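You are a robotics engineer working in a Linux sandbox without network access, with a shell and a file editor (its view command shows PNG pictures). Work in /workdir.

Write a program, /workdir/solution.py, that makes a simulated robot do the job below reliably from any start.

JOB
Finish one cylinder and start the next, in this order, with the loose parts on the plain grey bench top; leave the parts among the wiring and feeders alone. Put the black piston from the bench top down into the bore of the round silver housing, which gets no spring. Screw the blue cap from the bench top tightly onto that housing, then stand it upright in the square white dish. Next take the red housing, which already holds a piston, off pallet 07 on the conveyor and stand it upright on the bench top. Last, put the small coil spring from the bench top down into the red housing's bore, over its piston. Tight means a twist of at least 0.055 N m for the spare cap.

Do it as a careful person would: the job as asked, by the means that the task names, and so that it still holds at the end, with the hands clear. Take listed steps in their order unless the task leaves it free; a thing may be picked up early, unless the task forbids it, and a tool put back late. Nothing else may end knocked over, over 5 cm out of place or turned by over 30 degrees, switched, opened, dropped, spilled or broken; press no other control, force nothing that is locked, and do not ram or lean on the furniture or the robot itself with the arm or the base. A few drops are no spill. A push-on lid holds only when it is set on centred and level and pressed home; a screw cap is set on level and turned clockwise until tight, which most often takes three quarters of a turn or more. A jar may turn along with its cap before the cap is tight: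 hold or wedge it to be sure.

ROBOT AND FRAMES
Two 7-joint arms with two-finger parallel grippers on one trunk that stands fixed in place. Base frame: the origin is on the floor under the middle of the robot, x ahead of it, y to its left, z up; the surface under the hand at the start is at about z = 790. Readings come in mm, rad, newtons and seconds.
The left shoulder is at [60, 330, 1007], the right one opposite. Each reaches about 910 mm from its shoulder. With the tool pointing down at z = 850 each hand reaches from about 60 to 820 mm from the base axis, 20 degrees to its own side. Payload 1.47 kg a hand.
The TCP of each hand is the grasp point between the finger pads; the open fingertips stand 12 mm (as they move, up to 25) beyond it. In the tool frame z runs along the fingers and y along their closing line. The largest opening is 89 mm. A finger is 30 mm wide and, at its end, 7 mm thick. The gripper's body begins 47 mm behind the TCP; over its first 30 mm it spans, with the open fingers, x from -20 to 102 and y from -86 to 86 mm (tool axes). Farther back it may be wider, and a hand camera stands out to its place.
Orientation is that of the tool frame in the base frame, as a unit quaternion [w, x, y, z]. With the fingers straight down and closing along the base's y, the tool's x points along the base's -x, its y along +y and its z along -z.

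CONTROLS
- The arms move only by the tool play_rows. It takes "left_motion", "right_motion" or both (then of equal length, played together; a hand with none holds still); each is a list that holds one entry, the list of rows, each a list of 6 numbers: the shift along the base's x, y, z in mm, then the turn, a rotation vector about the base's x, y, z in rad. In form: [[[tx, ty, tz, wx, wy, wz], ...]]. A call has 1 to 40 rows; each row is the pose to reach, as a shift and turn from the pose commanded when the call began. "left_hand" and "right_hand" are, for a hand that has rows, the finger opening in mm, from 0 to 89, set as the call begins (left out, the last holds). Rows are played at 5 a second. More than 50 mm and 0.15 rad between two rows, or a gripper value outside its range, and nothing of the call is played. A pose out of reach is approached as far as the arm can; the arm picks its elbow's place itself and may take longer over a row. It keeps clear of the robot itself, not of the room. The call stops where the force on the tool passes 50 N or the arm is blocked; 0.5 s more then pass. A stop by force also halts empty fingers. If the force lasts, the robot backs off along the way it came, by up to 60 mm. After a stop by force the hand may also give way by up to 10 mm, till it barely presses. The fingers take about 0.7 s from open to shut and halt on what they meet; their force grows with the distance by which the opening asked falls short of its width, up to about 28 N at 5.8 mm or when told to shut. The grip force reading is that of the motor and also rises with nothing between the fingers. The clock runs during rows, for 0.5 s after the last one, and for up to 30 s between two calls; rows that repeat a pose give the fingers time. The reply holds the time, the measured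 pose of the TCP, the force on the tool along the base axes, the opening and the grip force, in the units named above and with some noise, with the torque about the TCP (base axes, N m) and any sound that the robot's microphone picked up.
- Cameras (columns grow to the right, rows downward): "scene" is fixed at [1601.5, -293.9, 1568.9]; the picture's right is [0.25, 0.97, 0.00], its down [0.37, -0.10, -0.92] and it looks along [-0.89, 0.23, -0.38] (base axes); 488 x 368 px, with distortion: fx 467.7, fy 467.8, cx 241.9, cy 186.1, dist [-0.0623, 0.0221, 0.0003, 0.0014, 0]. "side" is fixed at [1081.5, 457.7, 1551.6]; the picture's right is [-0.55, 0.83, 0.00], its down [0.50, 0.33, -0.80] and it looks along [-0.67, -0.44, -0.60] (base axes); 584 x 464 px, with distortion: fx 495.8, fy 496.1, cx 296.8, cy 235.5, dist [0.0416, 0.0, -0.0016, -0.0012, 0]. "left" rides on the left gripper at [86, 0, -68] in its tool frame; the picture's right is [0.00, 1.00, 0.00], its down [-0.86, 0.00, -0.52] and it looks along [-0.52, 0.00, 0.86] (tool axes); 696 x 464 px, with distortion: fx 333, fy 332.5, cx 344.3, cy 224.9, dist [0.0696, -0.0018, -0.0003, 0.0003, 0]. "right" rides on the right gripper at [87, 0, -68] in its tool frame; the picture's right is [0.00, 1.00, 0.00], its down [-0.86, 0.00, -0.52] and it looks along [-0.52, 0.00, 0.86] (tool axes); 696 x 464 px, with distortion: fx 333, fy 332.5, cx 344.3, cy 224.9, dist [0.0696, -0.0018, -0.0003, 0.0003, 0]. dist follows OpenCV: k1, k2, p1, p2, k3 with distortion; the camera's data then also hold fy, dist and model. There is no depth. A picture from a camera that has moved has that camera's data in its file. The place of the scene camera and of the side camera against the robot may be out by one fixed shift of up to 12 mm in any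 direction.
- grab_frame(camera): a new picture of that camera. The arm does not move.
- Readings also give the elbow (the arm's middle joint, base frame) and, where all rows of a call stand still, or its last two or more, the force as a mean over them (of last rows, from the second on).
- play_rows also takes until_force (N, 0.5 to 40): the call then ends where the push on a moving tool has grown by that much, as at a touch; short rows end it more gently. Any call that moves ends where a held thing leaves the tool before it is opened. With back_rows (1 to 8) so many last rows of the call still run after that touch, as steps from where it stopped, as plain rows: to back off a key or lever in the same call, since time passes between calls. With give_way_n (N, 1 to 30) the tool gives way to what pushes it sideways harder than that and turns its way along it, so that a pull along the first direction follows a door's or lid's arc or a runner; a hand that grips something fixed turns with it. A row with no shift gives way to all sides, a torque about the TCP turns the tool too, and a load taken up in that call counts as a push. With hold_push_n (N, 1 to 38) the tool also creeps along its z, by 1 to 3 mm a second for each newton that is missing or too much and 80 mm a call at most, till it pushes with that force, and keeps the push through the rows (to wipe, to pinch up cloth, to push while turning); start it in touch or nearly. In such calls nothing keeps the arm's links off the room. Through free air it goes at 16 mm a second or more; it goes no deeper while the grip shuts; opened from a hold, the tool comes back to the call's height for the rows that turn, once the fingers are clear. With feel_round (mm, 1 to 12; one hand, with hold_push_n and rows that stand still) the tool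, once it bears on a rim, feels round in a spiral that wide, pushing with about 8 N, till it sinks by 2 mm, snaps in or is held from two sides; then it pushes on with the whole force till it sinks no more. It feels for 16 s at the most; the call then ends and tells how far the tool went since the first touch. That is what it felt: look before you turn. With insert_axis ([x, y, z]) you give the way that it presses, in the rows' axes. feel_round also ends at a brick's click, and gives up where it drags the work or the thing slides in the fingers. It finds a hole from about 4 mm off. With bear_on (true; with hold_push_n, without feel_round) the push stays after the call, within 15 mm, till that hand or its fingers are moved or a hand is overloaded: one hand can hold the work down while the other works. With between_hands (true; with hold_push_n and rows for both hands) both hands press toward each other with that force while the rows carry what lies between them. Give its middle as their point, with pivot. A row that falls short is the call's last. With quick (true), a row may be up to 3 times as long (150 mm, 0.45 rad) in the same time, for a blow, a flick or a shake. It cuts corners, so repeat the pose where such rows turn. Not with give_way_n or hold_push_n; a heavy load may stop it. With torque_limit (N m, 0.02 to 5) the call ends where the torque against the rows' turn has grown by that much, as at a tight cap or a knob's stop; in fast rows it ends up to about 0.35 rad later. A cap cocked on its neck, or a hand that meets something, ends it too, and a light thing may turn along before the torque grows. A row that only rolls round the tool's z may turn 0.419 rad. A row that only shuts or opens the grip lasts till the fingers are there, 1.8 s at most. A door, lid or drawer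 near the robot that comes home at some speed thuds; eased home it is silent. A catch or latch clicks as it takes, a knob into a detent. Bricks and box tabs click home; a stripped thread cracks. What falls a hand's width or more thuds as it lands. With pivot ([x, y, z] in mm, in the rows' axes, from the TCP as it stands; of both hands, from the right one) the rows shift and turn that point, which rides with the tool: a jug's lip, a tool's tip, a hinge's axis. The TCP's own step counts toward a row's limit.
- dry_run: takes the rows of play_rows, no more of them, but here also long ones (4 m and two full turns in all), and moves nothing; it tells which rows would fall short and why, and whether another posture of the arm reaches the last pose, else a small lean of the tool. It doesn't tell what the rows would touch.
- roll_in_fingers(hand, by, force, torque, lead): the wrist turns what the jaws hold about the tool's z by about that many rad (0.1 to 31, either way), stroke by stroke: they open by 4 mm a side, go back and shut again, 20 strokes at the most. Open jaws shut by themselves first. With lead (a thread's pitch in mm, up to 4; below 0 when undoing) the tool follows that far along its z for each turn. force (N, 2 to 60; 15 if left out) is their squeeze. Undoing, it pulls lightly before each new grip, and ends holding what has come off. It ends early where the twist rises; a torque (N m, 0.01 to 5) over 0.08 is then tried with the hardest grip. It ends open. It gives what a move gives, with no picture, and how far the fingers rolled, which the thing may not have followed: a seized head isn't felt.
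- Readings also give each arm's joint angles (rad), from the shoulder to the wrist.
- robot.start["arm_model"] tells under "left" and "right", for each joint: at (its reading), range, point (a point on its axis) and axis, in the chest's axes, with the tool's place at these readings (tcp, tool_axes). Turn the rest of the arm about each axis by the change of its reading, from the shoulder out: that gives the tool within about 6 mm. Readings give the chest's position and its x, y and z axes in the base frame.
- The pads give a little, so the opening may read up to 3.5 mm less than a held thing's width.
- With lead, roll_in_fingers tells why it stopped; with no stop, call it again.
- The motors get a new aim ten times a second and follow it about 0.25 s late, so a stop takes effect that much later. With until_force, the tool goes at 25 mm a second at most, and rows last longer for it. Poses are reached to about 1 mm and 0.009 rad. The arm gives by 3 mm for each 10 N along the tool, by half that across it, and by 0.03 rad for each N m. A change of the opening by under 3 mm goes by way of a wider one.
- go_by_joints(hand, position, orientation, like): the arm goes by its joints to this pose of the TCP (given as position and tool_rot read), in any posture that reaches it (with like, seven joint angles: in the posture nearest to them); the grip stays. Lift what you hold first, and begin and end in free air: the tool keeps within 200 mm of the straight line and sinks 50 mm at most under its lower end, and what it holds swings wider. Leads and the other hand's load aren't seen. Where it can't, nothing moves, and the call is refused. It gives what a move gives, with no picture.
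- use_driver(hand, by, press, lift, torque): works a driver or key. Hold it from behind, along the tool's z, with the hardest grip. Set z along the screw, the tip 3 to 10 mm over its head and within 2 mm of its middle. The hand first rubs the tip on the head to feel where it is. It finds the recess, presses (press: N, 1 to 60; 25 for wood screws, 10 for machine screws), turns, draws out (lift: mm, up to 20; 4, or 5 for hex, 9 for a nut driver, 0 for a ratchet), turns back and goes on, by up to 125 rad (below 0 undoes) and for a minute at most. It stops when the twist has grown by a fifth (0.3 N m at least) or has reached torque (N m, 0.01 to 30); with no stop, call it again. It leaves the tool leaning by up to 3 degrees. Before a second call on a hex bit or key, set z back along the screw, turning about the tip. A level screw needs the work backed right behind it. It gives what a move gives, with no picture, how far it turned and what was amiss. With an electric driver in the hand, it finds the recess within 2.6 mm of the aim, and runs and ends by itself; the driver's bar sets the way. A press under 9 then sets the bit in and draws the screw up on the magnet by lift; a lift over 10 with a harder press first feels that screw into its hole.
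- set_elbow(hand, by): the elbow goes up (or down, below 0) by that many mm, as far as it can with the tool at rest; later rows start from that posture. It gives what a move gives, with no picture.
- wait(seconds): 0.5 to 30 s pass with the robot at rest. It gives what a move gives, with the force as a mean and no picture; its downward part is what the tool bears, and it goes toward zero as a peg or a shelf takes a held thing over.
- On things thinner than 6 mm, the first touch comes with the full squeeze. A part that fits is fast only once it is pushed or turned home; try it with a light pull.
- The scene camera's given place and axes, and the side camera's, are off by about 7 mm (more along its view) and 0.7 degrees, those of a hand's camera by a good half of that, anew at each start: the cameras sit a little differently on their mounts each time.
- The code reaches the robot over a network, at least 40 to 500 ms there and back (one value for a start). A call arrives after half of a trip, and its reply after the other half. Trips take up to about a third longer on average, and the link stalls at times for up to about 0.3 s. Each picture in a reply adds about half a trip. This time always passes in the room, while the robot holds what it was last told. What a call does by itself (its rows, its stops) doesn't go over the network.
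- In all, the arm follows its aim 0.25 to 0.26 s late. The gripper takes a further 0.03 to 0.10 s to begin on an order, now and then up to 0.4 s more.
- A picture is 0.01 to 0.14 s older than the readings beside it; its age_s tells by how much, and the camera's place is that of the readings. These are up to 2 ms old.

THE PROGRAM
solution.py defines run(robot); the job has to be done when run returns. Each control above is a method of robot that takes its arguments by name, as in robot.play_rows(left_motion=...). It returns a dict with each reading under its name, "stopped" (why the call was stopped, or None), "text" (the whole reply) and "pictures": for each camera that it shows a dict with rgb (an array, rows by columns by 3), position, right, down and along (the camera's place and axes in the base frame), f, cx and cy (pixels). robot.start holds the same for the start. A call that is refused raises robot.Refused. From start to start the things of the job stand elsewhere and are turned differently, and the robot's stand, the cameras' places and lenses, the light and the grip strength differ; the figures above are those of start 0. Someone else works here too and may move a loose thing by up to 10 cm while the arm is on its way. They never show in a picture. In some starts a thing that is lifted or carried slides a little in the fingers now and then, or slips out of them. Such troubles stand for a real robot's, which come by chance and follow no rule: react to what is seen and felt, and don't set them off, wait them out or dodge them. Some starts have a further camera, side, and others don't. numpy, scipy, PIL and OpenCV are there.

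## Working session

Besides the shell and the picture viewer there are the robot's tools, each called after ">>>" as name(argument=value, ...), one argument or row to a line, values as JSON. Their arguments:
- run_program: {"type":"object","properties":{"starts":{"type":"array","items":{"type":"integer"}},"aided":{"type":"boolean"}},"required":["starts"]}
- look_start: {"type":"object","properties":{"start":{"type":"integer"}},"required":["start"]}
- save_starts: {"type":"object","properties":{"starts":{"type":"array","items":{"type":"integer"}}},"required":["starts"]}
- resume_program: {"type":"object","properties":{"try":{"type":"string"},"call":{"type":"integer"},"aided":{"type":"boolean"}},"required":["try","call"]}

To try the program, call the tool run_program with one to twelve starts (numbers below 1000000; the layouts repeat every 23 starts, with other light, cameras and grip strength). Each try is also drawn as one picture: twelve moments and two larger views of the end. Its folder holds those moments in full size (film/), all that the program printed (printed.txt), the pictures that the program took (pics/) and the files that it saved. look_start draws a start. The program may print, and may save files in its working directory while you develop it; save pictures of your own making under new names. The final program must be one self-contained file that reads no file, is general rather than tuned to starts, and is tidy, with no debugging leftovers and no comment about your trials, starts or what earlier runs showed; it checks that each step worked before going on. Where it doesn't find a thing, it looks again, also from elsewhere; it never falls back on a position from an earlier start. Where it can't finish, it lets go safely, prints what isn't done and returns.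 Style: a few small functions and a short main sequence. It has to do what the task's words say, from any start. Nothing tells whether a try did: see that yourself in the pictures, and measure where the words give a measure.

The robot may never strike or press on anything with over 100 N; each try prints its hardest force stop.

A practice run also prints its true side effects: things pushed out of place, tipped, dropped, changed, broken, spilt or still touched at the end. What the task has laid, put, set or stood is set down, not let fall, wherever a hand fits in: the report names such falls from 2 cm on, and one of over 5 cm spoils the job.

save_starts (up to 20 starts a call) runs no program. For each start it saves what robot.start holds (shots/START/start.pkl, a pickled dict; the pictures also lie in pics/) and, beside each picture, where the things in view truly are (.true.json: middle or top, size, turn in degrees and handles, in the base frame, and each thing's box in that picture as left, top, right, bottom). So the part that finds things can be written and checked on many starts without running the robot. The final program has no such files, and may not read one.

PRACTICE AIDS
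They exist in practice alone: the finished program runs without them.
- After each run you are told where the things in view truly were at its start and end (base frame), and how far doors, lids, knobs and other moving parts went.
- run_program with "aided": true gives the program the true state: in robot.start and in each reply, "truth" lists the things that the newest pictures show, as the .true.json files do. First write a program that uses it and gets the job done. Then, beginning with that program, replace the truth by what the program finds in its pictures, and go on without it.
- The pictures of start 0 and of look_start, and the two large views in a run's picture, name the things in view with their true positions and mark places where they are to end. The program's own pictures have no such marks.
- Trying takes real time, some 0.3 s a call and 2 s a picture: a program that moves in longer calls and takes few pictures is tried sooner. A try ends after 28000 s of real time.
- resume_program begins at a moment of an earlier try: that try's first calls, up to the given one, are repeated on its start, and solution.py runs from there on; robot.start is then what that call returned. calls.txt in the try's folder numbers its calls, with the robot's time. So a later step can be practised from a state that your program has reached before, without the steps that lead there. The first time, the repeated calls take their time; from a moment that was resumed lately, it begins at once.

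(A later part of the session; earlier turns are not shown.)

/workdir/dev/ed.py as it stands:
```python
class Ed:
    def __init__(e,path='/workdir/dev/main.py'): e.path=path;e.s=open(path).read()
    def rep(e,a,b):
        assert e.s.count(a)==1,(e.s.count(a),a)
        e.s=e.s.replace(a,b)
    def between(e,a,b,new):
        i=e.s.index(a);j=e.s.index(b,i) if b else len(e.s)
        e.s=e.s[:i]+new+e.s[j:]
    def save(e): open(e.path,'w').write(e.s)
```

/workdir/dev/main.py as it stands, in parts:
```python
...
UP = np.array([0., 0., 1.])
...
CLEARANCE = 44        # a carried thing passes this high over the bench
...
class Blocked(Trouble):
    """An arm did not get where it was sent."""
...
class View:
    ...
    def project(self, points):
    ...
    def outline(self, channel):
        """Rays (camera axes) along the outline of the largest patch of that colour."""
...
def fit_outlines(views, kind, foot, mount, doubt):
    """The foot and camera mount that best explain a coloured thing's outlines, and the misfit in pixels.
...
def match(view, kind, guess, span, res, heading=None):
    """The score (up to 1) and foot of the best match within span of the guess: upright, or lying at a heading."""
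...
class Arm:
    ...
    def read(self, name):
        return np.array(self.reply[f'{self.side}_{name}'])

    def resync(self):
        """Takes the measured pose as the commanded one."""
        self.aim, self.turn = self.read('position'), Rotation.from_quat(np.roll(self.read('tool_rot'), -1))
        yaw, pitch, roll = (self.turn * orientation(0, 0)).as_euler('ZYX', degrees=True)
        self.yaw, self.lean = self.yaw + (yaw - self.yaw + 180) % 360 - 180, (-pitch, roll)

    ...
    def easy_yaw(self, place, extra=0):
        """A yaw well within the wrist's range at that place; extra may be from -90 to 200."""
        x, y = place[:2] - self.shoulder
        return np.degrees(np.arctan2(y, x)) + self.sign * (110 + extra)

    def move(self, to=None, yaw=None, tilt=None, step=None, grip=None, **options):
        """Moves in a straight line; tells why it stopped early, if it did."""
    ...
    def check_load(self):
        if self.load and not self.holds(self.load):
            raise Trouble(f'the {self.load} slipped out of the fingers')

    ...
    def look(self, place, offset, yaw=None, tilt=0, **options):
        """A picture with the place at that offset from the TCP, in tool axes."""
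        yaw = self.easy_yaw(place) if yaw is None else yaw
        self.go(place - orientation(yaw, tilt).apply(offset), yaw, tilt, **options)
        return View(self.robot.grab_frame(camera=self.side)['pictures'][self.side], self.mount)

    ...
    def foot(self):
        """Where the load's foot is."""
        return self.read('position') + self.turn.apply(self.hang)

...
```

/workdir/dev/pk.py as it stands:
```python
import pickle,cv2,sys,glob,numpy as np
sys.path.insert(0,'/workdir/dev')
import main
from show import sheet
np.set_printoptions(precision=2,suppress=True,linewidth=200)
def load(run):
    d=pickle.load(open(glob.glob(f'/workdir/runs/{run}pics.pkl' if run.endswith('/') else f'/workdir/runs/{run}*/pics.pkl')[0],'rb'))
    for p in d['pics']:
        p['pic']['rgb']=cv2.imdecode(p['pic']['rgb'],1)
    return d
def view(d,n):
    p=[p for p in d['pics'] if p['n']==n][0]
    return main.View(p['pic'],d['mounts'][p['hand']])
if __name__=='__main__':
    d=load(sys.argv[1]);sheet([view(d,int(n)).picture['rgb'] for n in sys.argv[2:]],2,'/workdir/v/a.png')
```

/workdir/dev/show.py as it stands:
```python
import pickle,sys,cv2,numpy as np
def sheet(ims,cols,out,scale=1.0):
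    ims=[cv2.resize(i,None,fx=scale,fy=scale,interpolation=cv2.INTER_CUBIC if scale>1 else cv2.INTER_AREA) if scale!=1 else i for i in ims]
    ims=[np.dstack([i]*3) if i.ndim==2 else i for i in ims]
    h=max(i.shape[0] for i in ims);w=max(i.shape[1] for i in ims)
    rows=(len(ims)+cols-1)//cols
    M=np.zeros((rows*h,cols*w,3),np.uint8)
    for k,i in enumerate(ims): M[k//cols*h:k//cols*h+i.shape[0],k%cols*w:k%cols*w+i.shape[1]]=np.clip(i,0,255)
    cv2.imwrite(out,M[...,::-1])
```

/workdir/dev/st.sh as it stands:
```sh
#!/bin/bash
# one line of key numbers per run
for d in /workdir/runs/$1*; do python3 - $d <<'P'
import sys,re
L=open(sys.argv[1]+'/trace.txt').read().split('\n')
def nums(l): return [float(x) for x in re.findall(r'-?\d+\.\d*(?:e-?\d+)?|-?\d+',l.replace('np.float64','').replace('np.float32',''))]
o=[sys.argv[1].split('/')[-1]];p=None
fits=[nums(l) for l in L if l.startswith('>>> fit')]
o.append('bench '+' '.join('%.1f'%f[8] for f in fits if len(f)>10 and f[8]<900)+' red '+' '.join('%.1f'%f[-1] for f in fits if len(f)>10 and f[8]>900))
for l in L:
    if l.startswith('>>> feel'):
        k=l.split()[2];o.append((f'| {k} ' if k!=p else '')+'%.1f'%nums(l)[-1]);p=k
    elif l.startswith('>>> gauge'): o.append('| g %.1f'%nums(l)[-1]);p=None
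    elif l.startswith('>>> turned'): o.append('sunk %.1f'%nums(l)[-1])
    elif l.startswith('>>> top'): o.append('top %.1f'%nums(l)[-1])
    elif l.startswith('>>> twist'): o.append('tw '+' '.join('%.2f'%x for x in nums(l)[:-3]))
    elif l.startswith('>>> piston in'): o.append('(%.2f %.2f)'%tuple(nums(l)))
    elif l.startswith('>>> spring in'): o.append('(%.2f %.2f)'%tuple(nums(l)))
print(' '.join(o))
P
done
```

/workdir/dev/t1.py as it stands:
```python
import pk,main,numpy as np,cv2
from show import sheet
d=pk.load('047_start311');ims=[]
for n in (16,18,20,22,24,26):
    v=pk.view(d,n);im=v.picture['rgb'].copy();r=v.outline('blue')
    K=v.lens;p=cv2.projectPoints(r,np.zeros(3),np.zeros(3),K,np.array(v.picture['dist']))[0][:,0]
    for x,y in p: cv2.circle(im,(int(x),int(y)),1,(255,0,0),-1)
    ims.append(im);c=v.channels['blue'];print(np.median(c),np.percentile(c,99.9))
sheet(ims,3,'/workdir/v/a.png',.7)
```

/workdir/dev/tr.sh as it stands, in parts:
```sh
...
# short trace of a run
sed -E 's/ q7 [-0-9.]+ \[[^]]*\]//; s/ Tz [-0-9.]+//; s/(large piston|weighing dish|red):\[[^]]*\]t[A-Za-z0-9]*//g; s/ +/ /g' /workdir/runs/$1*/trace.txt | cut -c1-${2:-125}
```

View /workdir/v/a.png

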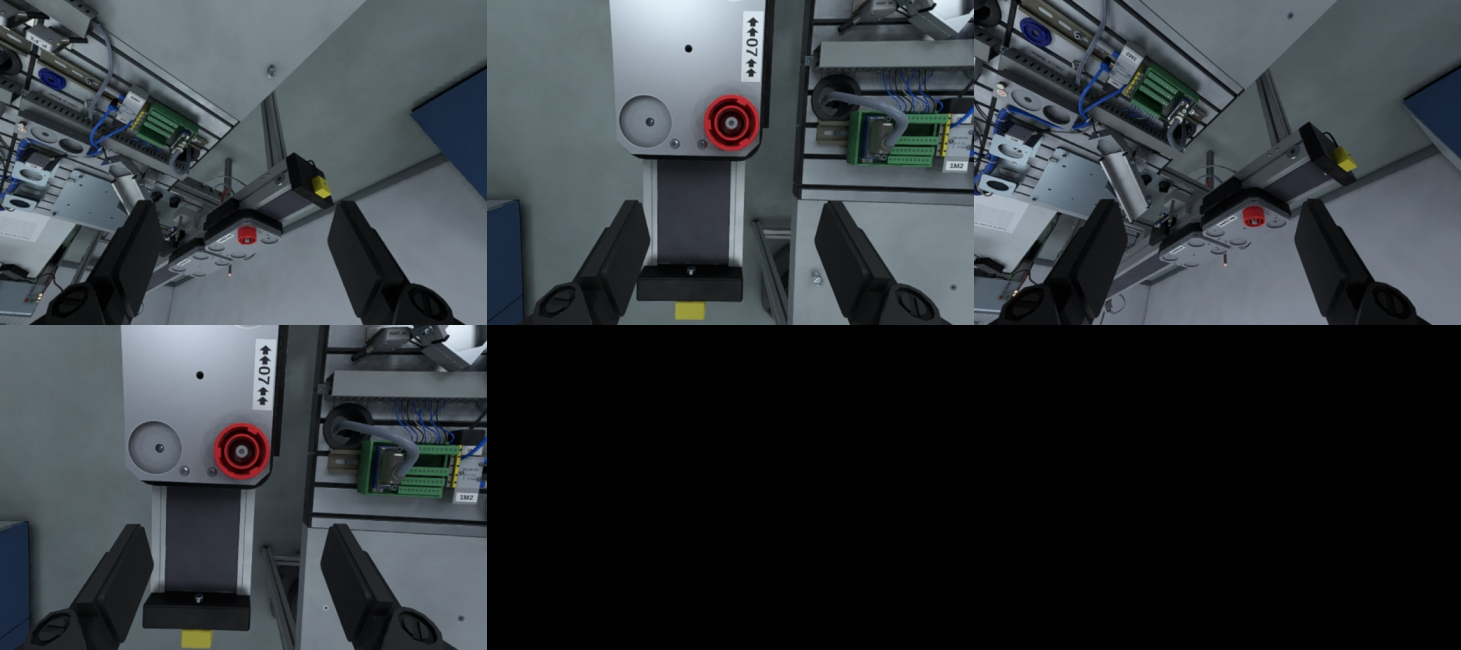

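```bash
cd /workdir; f(){ sed -E 's/ Tz [-0-9.]+//; s/ q7 [-0-9.]+ \[[^]]*\]//; s/ +/ /g; s/the commanded pose.*//' | cut -c1-${1:-150}; }; grep -B6 -A3 ">>> tighten_cap:" runs/047_start310/trace.txt | f; echo; grep -B5 -A1 ">>> fill_dish:" runs/047_start305/trace.txt | cut -c1-300; echo; grep -E ">>> (feel spring|identify (spring|red)|spring in|insert)" runs/047_start300/trace.txt | f 100; echo; grep -B5 -A7 ">>> fetch" runs/047_start309/trace.txt | f 120
```

```text
109 197.5 r [582.2 -47.6 844.1] F [ 2.1 -3.5 32.8] g 20.5 {'hold_push_n': 30} 
110 199.3 r [583.1 -49.3 844.5] F [ 5.4 -0.5 29.4] g 20.5 {'hold_push_n': 30} 
111 201.2 r [581.5 -51. 844.1] F [ 3.9 -3.1 27.5] g 21.2 {'hold_push_n': 30} 
>>> twist [np.float64(0.21), np.float64(0.18), np.float64(0.08), np.float64(0.09), np.float64(0.07), np.float64(0.08)] [ 9.46 -0.09 -0. ]
112 203.2 r [573.5 -50. 844.4] F [-0.7 0. 6.3] g 19.3 
113 204.6 r [573.5 -50.9 845. ] F [-0.8 -0.6 0.1] g 19.5 stopped in row 3 (right hand): the held thing left the tool; 
>>> tighten_cap: the right arm did not get through: stopped in row 3 (right hand): the held thing left the tool; 
114 206.2 r [573. -50.4 844.8] F [-0.7 0.8 0.4] g 31.7 {'right_hand': 31.5} 
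115 207.4 r [571.9 -51.7 874.1] F [-0.1 -0.5 -0.7] g 31.7 
116 211.1 r [ 580. -104.5 875. ] F [-0.2 0.4 0.2] g 31.7 

132 PIC 28 left 
>>> identify dish 0.86 [ 447.67 -142.63    0.  ] None
   match dish 0.99 [ 447.67 -142.63  790.12] err 
133 237.7 l [ 429.5 -116.3  874.5] F [-0.1 -0.6 -0.5] Tz 0.02 g 39.3 q7 -0.564 [ 3.1 -1.3 -1.6  1.6 -1.3  1.6]   
134 238.6 l [ 429.5 -116.   874.9] F [ 0.  -0.4 -0.3] Tz 0.03 g 39.3 q7 -0.564 [ 3.1 -1.3 -1.6  1.6 -1.3  1.6]   
>>> fill_dish: the left arm did not get through: fell short
135 241.4 l [409.4   0.3 979.8] F [-0.1 -0.3 -1.1] Tz 0.01 g 39.3 q7 -0.136 [ 2.7 -1.1 -1.3  1.9 -1.   1.7]   

>>> identify red housing 0.82 [389.21 -16.38 0. ] None
>>> identify red housing 0.81 [389.26 -16.06 0. ] None
>>> spring in 0.9178446531295776 0.738647
>>> identify spring 0.8 [555.26 268.7 0. ] None
>>> identify red housing 0.82 [389.25 -16.28 0. ] None
>>> feel spring [0. 0. 0.] [ 0.85 -0.74 -0.5 ]
>>> feel spring [-0.25 0.25 0. ] [ 0.6 0.35 -0.3 ]
>>> feel spring [-0.5 0. 0. ] [-0.3 -0.06 -0.4 ]
>>> feel spring [-0.5 0.25 0. ] [-0.3 -0.25 -0.2 ]
>>> feel spring [-0.75 1.5 0. ] [ 0.5 0.75 -0.5 ]
>>> feel spring [-1.5 1.25 0. ] [-2.2 1.54 -0.6 ]
>>> feel spring [-1.25 -1.75 0. ] [-1.71 -1.47 -0.3 ]
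>>> feel spring [0. 2.5 0. ] [ 0.6 1.34 -0.5 ]
>>> feel spring [ 0.25 -2.5 0. ] [ 1.3 -2.45 -0.5 ]
>>> feel spring [2.75 0.25 0. ] [ 2.5 -0.26 -0.3 ]
>>> feel spring [-0.5 2.75 0. ] [-0.31 2.03 -0.4 ]
>>> feel spring [-0.5 -2.75 0. ] [-0.4 -2.76 -0.6 ]
>>> feel spring [-2.75 0. 0. ] [-2.51 0.13 -0.1 ]
>>> feel spring [2.25 2. 0. ] [ 2.5 1.24 -0.4 ]
>>> feel spring [1.25 3.25 0. ] [ 1.09 3.53 -0.4 ]
>>> feel spring [-1.5 3.25 0. ] [-0.3 2.64 -0.6 ]
>>> feel spring [ 3. -2. 0.] [ 2.59 -1.97 -0.5 ]
>>> feel spring [-3.25 -1.75 0. ] [-2.31 -2.32 -0.6 ]
>>> feel spring [-2.25 3.25 0. ] [-2.71 3.48 -0.7 ]
>>> feel spring [-4. -0.75 0. ] [-3.96 -0.68 -0.5 ]
>>> insert_spring: the spring does not go in
>>> identify red housing 0.74 [389.57 -17.14 0. ] None
>>> spring in 0.9125005006790161 0.8711771
>>> identify spring 0.81 [480.14 22.06 0. ] None
>>> identify red housing 0.75 [389.47 -17.35 0. ] None
>>> feel spring [0. 0. 0.] [ 0.41 -0.32 -0.1 ]
>>> feel spring [-0.25 0.25 0. ] [-1.12 0.16 -9.3 ]
>>> identify red housing 0.77 [389.39 -17.29 0. ] None
>>> spring in 0.8864468932151794 -0.07918453

173 275.1 l [ 731.1 364.3 1018.3] F [0. 0.3 0. ] g 56.2 
174 278.8 l [731.3 363.9 996.9] F [ 0.1 -0.2 0.1] g 56.2 {'until_force': 5} 
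175 279.6 l [731.4 363.8 996.9] F [-0.5 0.1 -0.2] g 56.2 
176 281.9 l [731.4 363.8 996.9] F [-0.4 1.2 0.4] g 39.3 {'left_hand': 0.0} 
177 283.9 l [ 731.2 363.5 1040.7] F [0.1 0.2 0.2] g 0.0 stopped in row 3 (left hand): the held thing left the tool; 
>>> fetch_red_housing: the red housing slipped out of the fingers
178 285.3 l [ 731.2 363.5 1040.6] F [0.4 0.6 0.6] g 11.8 {'left_hand': 12.0} 
179 286.4 l [ 730.5 362.2 1068.8] F [ 0.5 -0.2 0.7] g 11.8 
180 289.3 l [ 417.4 100.4 1147.6] F [ 0.3 -0.1 -0.2] g 88.7 {'left_hand': 89.0} 
181 294.0 l [ 519.9 170.9 1149.9] F [ 0.7 -0.6 0.3] g 88.7 
182 PIC 36 left 
183 296.0 l [ 480.5 331.9 1147.2] F [0. 0. 0.] g 88.7 
184 PIC 37 left 
```

```bash
cd /workdir; python - <<'E'
import re,glob,numpy as np
for d in sorted(glob.glob('runs/047*/trace.txt')+glob.glob('runs/046*/trace.txt')):
    Z={'l':[],'r':[]}
    for l in open(d):
        m=re.match(r'(\d+) \S+ ([lr]) \[.*q7 (\S+) \[([^\]]*)\]',l)
        if m: Z[m[2]].append([float(x) for x in m[4].split()]+[float(m[3])])
    print(d[5:17],*[f"{k} {np.abs(v).max(0).round(1)}" for k,v in Z.items() if v])
E
grep -A22 ">>> fill_dish:" runs/047_start305/trace.txt | grep -E "^[0-9]+ [0-9.]+ [lr]" | sed -E 's/ F \[[^]]*\] Tz [-0-9.]+//; s/ +/ /g' | cut -c1-100;  grep -B4 -A8 ">>> insert_spring:" runs/047_start300/trace.txt | sed -E 's/ Tz [-0-9.]+//; s/ q7 [-0-9.]+ \[[^]]*\]//; s/ +/ /g' | cut -c1-100; grep -A16 "identify spring 0.8 " runs/047_start300/trace.txt | sed -E 's/ Tz [-0-9.]+//; s/ q7 [-0-9.]+ \[[^]]*\]//; s/ +/ /g' | cut -c1-100
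```

```text
046_start0/t l [3.  1.3 2.9 2.7 2.2 2.2 3. ] r [2.7 1.5 3.1 2.8 2.6 2.2 2.9]
046_start2/t l [2.9 1.4 2.9 2.7 2.1 1.9 2.9] r [2.9 1.1 2.9 2.8 0.9 2.  3.1]
046_start5/t l [1.1 0.9 0.7 2.7 0.9 1.9 2.8] r [1.5 1.  0.8 2.8 1.6 1.9 2.9]
046_start7/t l [2.8 1.1 2.9 2.7 0.8 2.2 2.9] r [2.4 1.1 2.  2.8 0.6 2.  2.9]
047_start300 l [2.9 1.2 2.3 2.5 0.7 2.1 3. ] r [1.1 1.  0.6 2.7 0.6 1.9 2.9]
047_start301 l [1.3 1.  0.7 2.6 0.9 2.  2.9] r [2.6 1.3 1.9 2.7 0.9 2.2 3. ]
047_start302 l [2.7 1.1 2.1 2.5 0.6 2.  2.9] r [1.6 1.  1.4 2.7 0.7 2.  3. ]
047_start303 l [1.5 1.1 0.9 2.7 1.  2.  2.9] r [1.1 0.9 0.4 2.7 0.6 1.9 2.9]
047_start304 l [2.7 1.1 2.  2.5 0.6 2.  2.9] r [2.1 1.1 1.4 2.7 0.8 2.  3.1]
047_start305 l [3.1 1.3 2.2 2.5 1.3 2.3 3. ] r [2.4 1.1 1.9 2.7 0.6 2.1 2.9]
047_start306 l [1.3 1.  0.7 2.5 1.  2.  2.9] r [1.1 1.  0.7 2.7 0.6 1.9 2.9]
047_start307 l [1.4 1.  0.7 2.7 1.  2.  2.9] r [2.1 1.1 2.1 2.9 0.7 2.  3. ]
047_start308 l [1.2 1.  0.6 2.5 0.9 1.9 2.8] r [2.7 1.2 2.  2.7 0.8 2.1 3. ]
047_start309 l [1.1 0.9 0.5 2.6 0.9 1.9 2.9] r [0.9 0.9 0.4 2.7 0.6 1.9 2.9]
047_start310 l [2.7 1.1 2.1 2.6 0.7 2.1 3. ] r [1.1 0.9 0.5 2.7 0.6 1.8 2.9]
047_start311 l [3.1 1.7 2.9 2.7 1.1 2.5 3.1] r [0.7 0.9 0.5 2.8 0.2 1.8 2.8]
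135 241.4 l [409.4 0.3 979.8] g 39.3 q7 -0.136 [ 2.7 -1.1 -1.3 1.9 -1. 1.7] 
137 244.1 l [407.5 -10.6 871.3] g 39.3 q7 -0.075 [ 2.7 -1.2 -1.5 2. -1.2 1.5] 
138 245.9 l [407.5 -10.6 871.7] g 39.3 q7 -0.625 [ 3. -0.3 -2.2 2.1 -0.3 0.9] {'hand': 'left', 'by':
139 247.2 l [407.1 -10.5 847.3] g 39.3 q7 -0.539 [ 3. -0.4 -2.1 2.1 -0.4 0.9] 
140 251.1 l [407.4 -9.9 828.3] g 39.3 q7 -0.414 [ 2.9 -0.5 -2. 2.1 -0.6 0.9] {'until_force': 3} stop
141 252.5 l [407.2 -9.9 828.3] g 50.9 q7 -0.407 [ 2.9 -0.5 -2. 2.1 -0.6 0.9] {'left_hand': 51.3} 
142 253.9 l [406.8 -10.4 874.5] g 50.9 q7 -0.466 [ 2.8 -0.4 -1.9 2.1 -0.5 1. ] 
143 257.2 l [ 280.6 397.8 1149.2] g 88.7 q7 -1.196 [ 1.3 -1.2 -0.5 2.1 -0.6 2.2] {'left_hand': 89.0}
144 260.5 r [427. -57.8 873.7] g 88.6 q7 -1.442 [ 1.6 0.1 -0.9 2.2 0.1 0.8] 
146 262.6 r [ 369.1 -178.4 874.2] g 88.6 q7 -0.859 [ 1.3 -0.5 -0.9 2.6 -0.5 0.9] 
148 265.3 r [427.4 -62.3 872.6] g 88.6 q7 -1.459 [ 1.7 0.1 -1. 2.2 0.2 0.8] 
271 402.7 l [385. -17.4 854.4] F [-0.3 -0.4 0.5] g 14.3 
272 404.2 l [385. -17.4 851.8] F [-0.7 -0.2 1. ] g 14.3 {'until_force': 3} stopped in row 5 (left ha
273 405.5 l [385.3 -17.7 851.8] F [-0.6 -0.8 0.4] g 14.3 {'until_force': 3} stopped in row 3 (left h
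>>> feel spring [-4. -0.75 0. ] [-3.96 -0.68 -0.5 ]
>>> insert_spring: the spring does not go in
274 406.5 l [385.1 -17. 868.1] F [0. 0.3 0.6] g 14.3 
275 408.7 l [410.2 1.4 979.5] F [-1.1 0.2 -0.6] g 14.3 
276 PIC 39 left 
277 411.3 l [480. 21.7 870.4] F [-0.7 0.4 -0.1] g 14.3 
278 412.5 l [479.5 22.1 845.5] F [ 0.1 -0.3 0.2] g 14.3 
279 416.4 l [481. 22. 824.9] F [0.2 0.8 0.1] g 14.3 {'until_force': 3} stopped in row 16 (left hand)
280 417.7 l [480.8 21.8 824.8] F [-0.2 -0.1 -0.2] g 26.5 {'left_hand': 26.3} 
281 419.1 l [480.5 22.2 875. ] F [ 0. 1. -0.8] g 26.5 
>>> identify spring 0.8 [555.26 268.7 0. ] None
 match spring 0.99 [555.26 268.7 790.02] err 
178 295.7 l [553.1 270.4 874.5] F [-0.2 0.7 0.3] g 29.1 {'left_hand': 30.0} 
179 296.5 l [553. 269.1 849.2] F [-0.3 0.1 -0.6] g 29.1 
180 297.3 l [554.4 269.2 849.4] F [1. 0. 0.] g 29.1 
181 298.1 l [554.9 268.3 849.3] F [0.4 0.8 0.3] g 29.1 
182 302.1 l [555.5 268.1 825.8] F [-1.5 0.3 0. ] g 29.1 {'until_force': 5} 
183 302.9 l [555.6 268. 826.1] F [-0.4 0.3 0.2] g 29.1 
184 303.7 l [555.6 268.1 825.3] F [ 0.1 0.2 -0.4] g 29.1 
185 304.7 l [555.6 268.1 825.3] F [-0.1 -0.7 -0.1] g 14.3 {'left_hand': 0.0} 
186 305.9 l [554.7 268.3 869.8] F [ 0.3 0.2 -0.7] g 14.3 
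187 310.3 l [413.7 33. 868.2] F [ 0.1 -0.6 -0.5] g 14.3 
188 PIC 38 left 
>>> identify red housing 0.82 [389.25 -16.28 0. ] None
 match red housing 0.99 [389.25 -16.28 790.02] err 
189 312.2 l [389.8 -16.6 865.9] F [ 0.4 -0.1 -0.7] g 14.3 
190 314.2 l [389. -17.2 856.5] F [-0.4 -0.2 0.4] g 14.3 {'until_force': 3} 
```

```bash
cd /workdir; for s in 305 310; do grep -E "^[0-9]+ [0-9.]+ l|>>> (fit|gauge|twist|piston in)" runs/047_start$s/trace.txt | sed -E 's/ F \[[^]]*\] Tz [-0-9.]+ g [0-9.]+//; s/ +/ /g; s/\{.*//; s/>>> ([a-z]+).*/\1/' | awk '{k=$0; sub(/.*q7 [^ ]+ \[ ?/,"",k); q=k+0; if (NF<2 || (q-p>0.45||p-q>0.45)) {print; if(NF>1)p=q}}' | head -24; echo; done
```

```text
1 2.6 l [ 280.7 398.8 1150.5] q7 -1.644 [ 0.7 -1. -0.5 2.1 -0.4 1.9] 
9 15.1 l [271.4 108.6 980. ] q7 -1.948 [ 1.3 -0.6 -0.4 2.5 -0.2 1.2] 
fit
fit
fit
fit
piston
piston
72 128.4 l [423.6 30.5 874.8] q7 -0.986 [ 2.6 -0.4 -1.9 2.2 -0.5 0.9] 
82 147.3 l [474.5 254.3 861.1] q7 -1.028 [ 1.8 -0.3 -1.6 2.4 -0.4 0.8] 
gauge
105 181.4 l [481.3 196.4 844. ] q7 0.442 [ 2.3 -0.3 -1.9 2.3 -0.4 0.8] 
twist
116 200.8 l [474.5 252.5 875.5] q7 -0.855 [ 1.7 -0.5 -1.5 2.3 -0.6 1. ] 
118 207.8 l [ 278.2 398.4 1149.1] q7 -1.386 [ 1.1 -1.1 -0.5 2.1 -0.5 2. ] 
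122 217.6 l [474.7 252. 873.3] q7 -0.88 [ 1.8 -0.5 -1.5 2.3 -0.6 1. ] 
127 226.3 l [478.7 198.1 828.2] q7 0.403 [ 2.3 -0.3 -2. 2.3 -0.4 0.7] 
131 235.0 l [394.7 -74.4 871.3] q7 -0.709 [ 3. -0.7 -1.9 1.9 -0.8 1.1] 
143 257.2 l [ 280.6 397.8 1149.2] q7 -1.196 [ 1.3 -1.2 -0.5 2.1 -0.6 2.2] 
172 304.8 l [ 420.9 98.7 1150.8] q7 -1.114 [ 1.9 -0.4 -1.1 1.6 -0.3 1.7] 
fit
177 313.0 l [ 480.1 327.7 1149.5] q7 -1.065 [ 1.4 -0.5 -1.1 1.7 -0.4 1.7] 
178 316.6 l [ 480.6 327.5 1149.4] q7 0.323 [ 0.8 -0.6 -0.5 2.1 -0.5 1.2] 
fit

1 2.9 l [ 279.6 400.3 1151.2] q7 -1.592 [ 0.8 -1. -0.5 2.1 -0.4 1.9] 
9 16.6 l [270.1 110. 979.5] q7 -1.89 [ 1.3 -0.7 -0.5 2.5 -0.3 1.2] 
fit
fit
fit
fit
piston
piston
gauge
twist
twist
fit
164 307.4 l [ 480.4 329.4 1150.4] q7 0.293 [ 0.6 -0.6 -0.4 2.1 -0.3 1.1] 
fit
177 334.8 l [414.1 79.2 961.8] q7 -0.955 [ 1.7 -0.6 -1.1 2.4 -0.2 0.8] 
179 338.2 l [480.2 -4.8 868.6] q7 -0.956 [ 2.6 -0.5 -2. 2.2 -0.2 0.6] 
184 350.4 l [ 278.6 400.1 1150.1] q7 -1.389 [ 1.1 -1.1 -0.5 2.1 -0.5 2.1] 
190 369.7 l [306.9 22.8 875.3] q7 -1.229 [ 1.7 -0.2 -0.8 2.5 -0.2 0.8] 
212 406.4 l [ 277.7 400.7 1149.2] q7 -1.417 [ 1. -1.1 -0.5 2.1 -0.5 2. ] 
```

```bash
cd /workdir/dev; python - <<'E'
from ed import Ed
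e=Ed()
e.between("        stopped = self.move(to, yaw, tilt, **options)\n        self.check_load()","    def check_load","""        for _ in range(3):
            stopped = self.move(to, yaw, tilt, **options)
            self.check_load()
            if stopped and stopped != 'fell short' and 'left the tool' not in stopped:  # also said of a thing only touched
                break
            self.ease_posture()
            if not stopped:
                return
        raise Blocked(f'the {self.side} arm did not get through: {stopped}')

    def ease_posture(self):
        \"\"\"Unwinds a shoulder that is at the end of its range, and raises an elbow that hangs low.\"\"\"
        place, joints = self.aim, self.read('joint angles')
        if abs(joints[0]) > SHOULDER_LIMIT:
            self.move(place + 150 * UP)
            self.reply = self.robot.go_by_joints(hand=self.side, position=self.read('position').tolist(),
                                                 orientation=self.read('tool_rot').tolist(), like=EASY_POSTURE + [joints[6]])
            self.resync()
            self.move(place)
            print('unwound', self.read('joint angles'))
        elif self.read('elbow')[2] < LOW_ELBOW:
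            self.reply = self.robot.set_elbow(hand=self.side, by=200)
            print('elbow', self.read('elbow'))

""")
e.rep("""LOW_ELBOW = 1120      # an elbow below this is raised, to keep the forearm off the bench
""","")
e.rep("""TIGHT = 0.09          # N m, with a margin over the 0.055 that is asked for
""","""TIGHT = 0.09          # N m, with a margin over the 0.055 that is asked for
LOW_ELBOW = 1120      # below this the forearm comes near the bench
SHOULDER_LIMIT = 2.98                   # rad
EASY_POSTURE = [.6, .3, 0, 2, 0, 1]     # rad, all joints but the last
""")
e.rep("arm.foot()[2] < self.bench + 100:","arm.foot()[2] < self.bench + CLEARANCE + 5:")
e.rep("ROD_TOP * UP, 9.5, 1.2)","ROD_TOP * UP, 9.5, .9)")
e.rep('''    def outline(self, channel):
        """Rays (camera axes) along the outline of the largest patch of that colour."""''','''    def outline(self, channel, near):
        """Rays (camera axes) along the outline of the patch of that colour that is nearest to a point."""''')
e.rep("        pixels = max(contours, key=cv2.contourArea)\n","        pixels = max(contours, key=lambda c: cv2.pointPolygonTest(c, [3. * x for x in self.project(near)], True))\n")
e.rep("outlines = [view.outline(channel) for view in views]","outlines = [view.outline(channel, foot) for view in views]")
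e.rep("views[1].outline('red').mean(0)","views[1].outline('red', arm.aim - 180 * UP).mean(0)")
e.rep("""        views = [arm.look(cap, offset, arm.easy_yaw(cap, extra), tilt, grip=89) for offset, extra, tilt in poses]
""","""        twist = 20 * ((self.surveys - 1) % 4)       # other views after a failed attempt
        views = [arm.look(cap, offset, arm.easy_yaw(cap, extra + twist), tilt, grip=89) for offset, extra, tilt in poses]
""")
e.save()
E
sed -i "s/outline('blue')/outline('blue',np.array([350,-20,790.]))/" t1.py; python - <<'E'
import sys;sys.path.insert(0,'/workdir/dev')
import pk,main,numpy as np
d=pk.load('047_start311');V=[pk.view(d,n) for n in (16,18,20,22,24,26)]
main.fit_outlines(V,'cap',np.array([355,-25,790.]),np.zeros(6),[5,5,8,.008,.008,.008,30,30,3])
E
```

```text
fit [ 1.51 -1.89  0.95] [-0.56  0.45 -0.25] [349.99 -20.69 788.6    0.37] 0.21073177256590483
```

>>> run_program(
  starts=[305,311],
)

```text
start 305: the program ran to its end; ended at 376 s after 206 calls; force stops 0; side effects: none; picture: runs/048_start305/film.png
truly, at the start (base frame, mm): large piston middle [397.0, -269.0, 802.0], turned 46.0 degrees; housing silver top [478.0, 199.0, 793.0], turned 11.0 degrees; large-bore housing middle [478.0, 199.0, 802.0], turned -68.0 degrees; weighing dish top [448.0, -142.0, 793.0], turned -84.0 degrees; large-bore housing middle [742.0, 363.0, 973.0], turned -100.0 degrees; assembly bench top top [430.0, -400.0, 790.0], turned -90.0 degrees; coil spring middle [572.0, 117.0, 798.0], turned -125.0 degrees; housing red top [742.0, 363.0, 964.0], turned -90.0 degrees; spare cap middle [400.0, -20.0, 794.0], turned -90.0 degrees; weighing dish middle [448.0, -142.0, 795.0], turned -84.0 degrees
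truly, at the end (base frame, mm): large piston middle [447.0, -142.0, 808.0], turned 111.0 degrees; housing silver top [447.0, -143.0, 796.0], turned 98.0 degrees; large-bore housing middle [447.0, -143.0, 805.0], turned 20.0 degrees; weighing dish top [448.0, -142.0, 793.0], turned -84.0 degrees; large-bore housing middle [404.0, -13.0, 802.0], turned 169.0 degrees; assembly bench top top [430.0, -400.0, 790.0], turned -90.0 degrees; coil spring middle [404.0, -13.0, 805.0], turned -150.0 degrees; housing red top [404.0, -13.0, 793.0], turned 179.0 degrees; near limit switch middle [600.0, 398.0, 939.0], slid to -0.0 (shut 0.0, open 4.0); small piston middle [460.0, -236.0, 802.0], turned -90.0 degrees
truly, parts that move: gauge plunger slides from 0 (shut) to 55 (open) mm: -0 at the start, -0 to -0 on the way, -0 at the end; spring slide slides from 0 (shut) to 80 (open) mm: 0 at the start, 0 to 0 on the way, 0 at the end; conveyor clamp knob turns from 0 (shut) to 180 (open) degrees: 0 at the start, 0 to 0 on the way, 0 at the end; clamp link slides from -5 (shut) to 5 (open) mm: 0 at the start, 0 to 0 on the way, 0 at the end; plate clamp knob turns from 0 (shut) to 180 (open) degrees: 0 at the start, 0 to 0 on the way, 0 at the end; near limit switch slides from 0 (shut) to 4 (open) mm: -0 at the start, -0 to -0 on the way, -0 at the end

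start 311: the program ran to its end; ended at 369 s after 201 calls; force stops 0; side effects: none; picture: runs/048_start311/film.png
truly, at the start (base frame, mm): large piston middle [263.0, 165.0, 802.0], turned 44.0 degrees; housing silver top [373.0, 167.0, 793.0], turned 84.0 degrees; large-bore housing middle [373.0, 167.0, 802.0], turned 6.0 degrees; weighing dish top [341.0, -146.0, 793.0], turned 159.0 degrees; large-bore housing middle [692.0, 363.0, 973.0], turned -100.0 degrees; assembly bench top top [380.0, -400.0, 790.0], turned -90.0 degrees; coil spring middle [264.0, 26.0, 798.0], turned -83.0 degrees; housing red top [692.0, 363.0, 964.0], turned -90.0 degrees; near limit switch middle [550.0, 398.0, 939.0], slid to -0.0 (shut 0.0, open 4.0); spare cap middle [350.0, -20.0, 794.0], turned -90.0 degrees; weighing dish middle [341.0, -146.0, 795.0], turned 159.0 degrees; small piston middle [410.0, -232.0, 802.0], turned -90.0 degrees
truly, at the end (base frame, mm): large piston middle [342.0, -145.0, 808.0], turned -61.0 degrees; housing silver top [342.0, -146.0, 796.0], turned -8.0 degrees; large-bore housing middle [342.0, -146.0, 805.0], turned -86.0 degrees; weighing dish top [341.0, -146.0, 793.0], turned 159.0 degrees; large-bore housing middle [374.0, -13.0, 802.0], turned 168.0 degrees; assembly bench top top [380.0, -400.0, 790.0], turned -90.0 degrees; coil spring middle [375.0, -14.0, 805.0], turned -100.0 degrees; housing red top [374.0, -13.0, 793.0], turned 178.0 degrees; near limit switch middle [550.0, 398.0, 939.0], slid to -0.0 (shut 0.0, open 4.0); small piston middle [410.0, -232.0, 802.0], turned -90.0 degrees; spare cap middle [342.0, -146.0, 818.0], turned -134.0 degrees; weighing dish middle [341.0, -146.0, 795.0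], turned 159.0 degrees
truly, parts that move: near limit switch slides from 0 (shut) to 4 (open) mm: -0 at the start, -0 to -0 on the way, -0 at the end; gauge plunger slides from 0 (shut) to 55 (open) mm: -0 at the start, -0 to -0 on the way, -0 at the end; spring slide slides from 0 (shut) to 80 (open) mm: 0 at the start, 0 to 0 on the way, 0 at the end; conveyor clamp knob turns from 0 (shut) to 180 (open) degrees: 0 at the start, 0 to 0 on the way, 0 at the end; clamp link slides from -5 (shut) to 5 (open) mm: 0 at the start, 0 to 0 on the way, 0 at the end; plate clamp knob turns from 0 (shut) to 180 (open) degrees: 0 at the start, 0 to 0 on the way, 0 at the end
```

```bash
cd /workdir; grep -B5 -A2 -E ">>> (unwound|elbow)" runs/048*/trace.txt | sed -E 's/^runs.048_start//; s/trace.txt.//; s/ F \[[^]]*\] Tz [-0-9.]+//; s/ +/ /g' | cut -c1-150 | head -40; dev/st.sh 047; dev/st.sh 048
```

```text
305/ match dish 0.99 [ 447.38 -142.36 790.12] err 
305/134 237.5 l [ 428.1 -116.9 874.5] g 39.6 q7 -0.562 [ 3.1 -1.2 -1.6 1.6 -1.2 1.6] 
305/135 238.6 l [ 430.3 -115.3 894.7] g 39.6 q7 -0.597 [ 3.1 -1.1 -1.6 1.6 -1.1 1.5] 
305/136 242.8 l [ 430.3 -115.2 894.3] g 39.6 q7 -1.072 [ 0.5 0.5 0.5 1.7 -0.2 1. ] {'hand': 'left', 'position': [430.3, -115.3, 894.7], 'orientation':
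305/137 243.9 l [ 427.2 -117.6 874.7] g 39.6 q7 -1.052 [ 0.5 0.5 0.4 1.7 -0.2 1. ] 
305/>>> unwound [ 0.51 0.49 0.45 1.7 -0.25 1. -1.05]
305/138 245.3 l [ 446.5 -142.5 874.3] g 39.6 q7 -1.045 [ 0.6 0.6 0.4 1.5 -0.3 1.1] 
305/139 246.6 l [ 446.2 -142.9 851.1] g 39.6 q7 -1.037 [ 0.6 0.6 0.4 1.6 -0.3 1. ] 
047_start300 bench 789.4 790.0 789.3 790.0 red 1.1 1.2 (0.38 0.93) | piston -1.2 -13.5 (0.15 0.95) | g 0.2 | cap -3.5 sunk 4.2 top 0.2 tw 0.15 0.16 0.12 (0.92 0.74) | spring -0.5 -0.3 -0.4 -0.2 -0.5 -0.6 -0.3 -0.5 -0.5 -0.3 -0.4 -0.6 -0.1 -0.4 -0.4 -0.6 -0.5 -0.6 -0.7 -0.5 (0.91 0.87) -0.1 -9.3 (0.89 -0.08)
047_start301 bench 789.1 790.0 788.9 790.0 red 1.1 1.1 (0.52 0.94) | piston -13.7 (0.17 0.98) | g 0.1 | cap -3.5 sunk 4.1 top 0.4 tw 0.09 0.11 0.09 (0.88 0.70) | spring -10.4 (0.77 -0.07)
047_start302 bench 788.5 790.2 788.8 790.2 red 1.0 1.1 (0.54 0.97) | piston -1.1 -1.5 -12.7 (0.18 0.92) | g -0.2 | cap -0.3 -0.6 -0.3 -0.1 -0.3 0.3 -3.3 sunk 3.8 top 0.1 tw 0.09 0.11 0.10 (0.92 0.62) | spring 0.1 -0.1 -0.4 -0.3 -0.3 -0.2 -9.7 (0.86 -0.26)
047_start303 bench 788.0 790.0 787.5 790.1 red 1.0 1.1 (0.62 0.95) (0.62 0.98) (0.63 0.20) | piston -1.3 -1.3 -13.4 (0.16 0.95) | g -0.0 | cap -3.3 sunk 4.1 top 0.3 tw 0.12 0.13 0.05 0.08 0.10 0.09 (0.90 0.56) | spring -9.8 (0.85 -0.13)
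047_start304 bench 788.7 790.0 788.9 790.0 red 1.0 1.1 (0.62 0.95) | piston -13.0 (0.17 0.91) | g -0.1 | cap -3.3 sunk 4.0 top 0.0 tw 0.08 0.12 0.12 (0.92 0.62) | spring -9.5 (0.87 -0.09)
047_start305 bench 789.4 790.0 789.3 790.1 red 1.0 1.1 (0.51 0.95) | piston -13.4 (0.16 0.94) | g -0.1 | cap -3.4 sunk 3.9 top 0.3 tw 0.09 0.08 0.09 0.07 0.10 0.13 (0.93 0.77) | spring -0.3 -9.6 (0.87 -0.16)
047_start306 bench 788.9 790.0 789.3 790.1 red 1.2 1.1 (0.45 0.95) | piston -12.9 (0.18 0.93) | g -0.1 | cap -2.2 -0.4 -3.0 sunk 3.8 top 0.2 tw 0.09 0.10 0.02 0.11 0.09 (0.91 0.72) | spring -8.8 (0.79 -0.02)
047_start307 bench 789.4 790.1 789.5 790.1 red 1.0 1.1 (0.60 0.96) | piston -12.2 (0.18 0.93) | g 0.1 | cap -3.2 sunk 4.0 top 0.2 tw 0.07 0.09 0.12 (0.89 0.63) | spring 0.2 -9.6 (0.80 -0.09)
047_start308 bench 789.0 790.2 789.2 790.1 red 1.0 1.1 (0.51 0.91) | piston -1.3 -13.1 (0.18 0.94) | g 0.0 | cap -3.4 sunk 4.1 top 0.2 tw 0.16 0.17 0.12 (0.92 0.69) | spring -0.1 -9.8 (0.82 -0.15)
047_start309 bench 789.1 790.2 788.9 790.1 red 1.0 1.4 0.9 1.0 (0.60 0.93) | piston -1.1 -13.6 (0.17 0.95) | g -0.3 | cap -0.4 -0.3 -0.2 -2.6 sunk 4.6 top 0.1 tw 0.02 0.14 0.08 0.10 0.13 (0.92 0.86) | spring -0.3 -0.3 -0.5 -0.3 -0.3 -0.4 -0.1 -9.2 (0.83 -0.14)
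047_start310 bench 788.5 789.8 789.1 789.9 red 1.1 1.2 (0.45 0.96) | piston -13.2 (0.17 0.97) | g -0.1 | cap -2.3 sunk 4.2 top 0.3 tw 0.21 0.18 0.08 0.09 0.07 0.08 top 0.4 tw 0.10 0.13 0.17 (0.91 0.56) | spring -10.0 (0.73 -0.18)
047_start311 bench 896.1 884.1 888.4 892.5 882.4 891.0 891.4 892.9 885.0 887.3 red 
048_start305 bench 789.4 790.0 789.3 790.1 red 1.0 1.0 (0.52 0.93) | piston -13.1 (0.15 0.95) | g -0.2 | cap -2.9 sunk 3.8 top 0.2 tw 0.11 0.08 0.11 0.14 (0.94 0.82) | spring -10.8 (0.85 -0.16)
048_start311 bench 788.4 789.9 788.0 790.2 red 1.1 1.1 (0.58 0.94) | piston -13.2 (0.17 0.90) | g 0.3 | cap -3.2 sunk 4.0 top 0.1 tw 0.11 0.15 0.11 (0.90 0.62) | spring -9.2 (0.80 -0.24)
```

```bash
cd /workdir/dev; python - <<'E'
from ed import Ed
e=Ed()
e.between("            self.ease_posture()\n","    def check_load","""            if stopped == 'fell short' or self.read('elbow')[2] < LOW_ELBOW:
                self.ease_posture()
            if not stopped:
                return
        raise Blocked(f'the {self.side} arm did not get through: {stopped}')

    def ease_posture(self):
        \"\"\"Unwinds the shoulder, well up in the air, if it is at the end of its range; else raises the elbow.\"\"\"
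        place, joints = self.aim, self.read('joint angles')
        if abs(joints[0]) < SHOULDER_LIMIT:
            self.reply = self.robot.set_elbow(hand=self.side, by=200)
        elif not self.move(np.r_[.8 * place[:2] + .2 * self.shoulder, place[2] + 150]):
            pose = {'position': self.read('position').tolist(), 'orientation': self.read('tool_rot').tolist()}
            self.reply = self.robot.go_by_joints(hand=self.side, like=[*EASY_POSTURE, joints[6]], **pose)
            self.resync()
            self.move(place)
        print('eased', joints, self.read('joint angles'), self.read('elbow'))

""")
e.rep("SHOULDER_LIMIT = 2.98 ","SHOULDER_LIMIT = 2.9  ")
e.rep("""            if stopped and stopped != 'fell short' and 'left the tool' not in stopped:  # also said of a thing only touched
""","""            if stopped and stopped != 'fell short' and 'left the tool' not in stopped:  # said of a touched thing too
""")
e.save()
E
```

```text
(no output)
```

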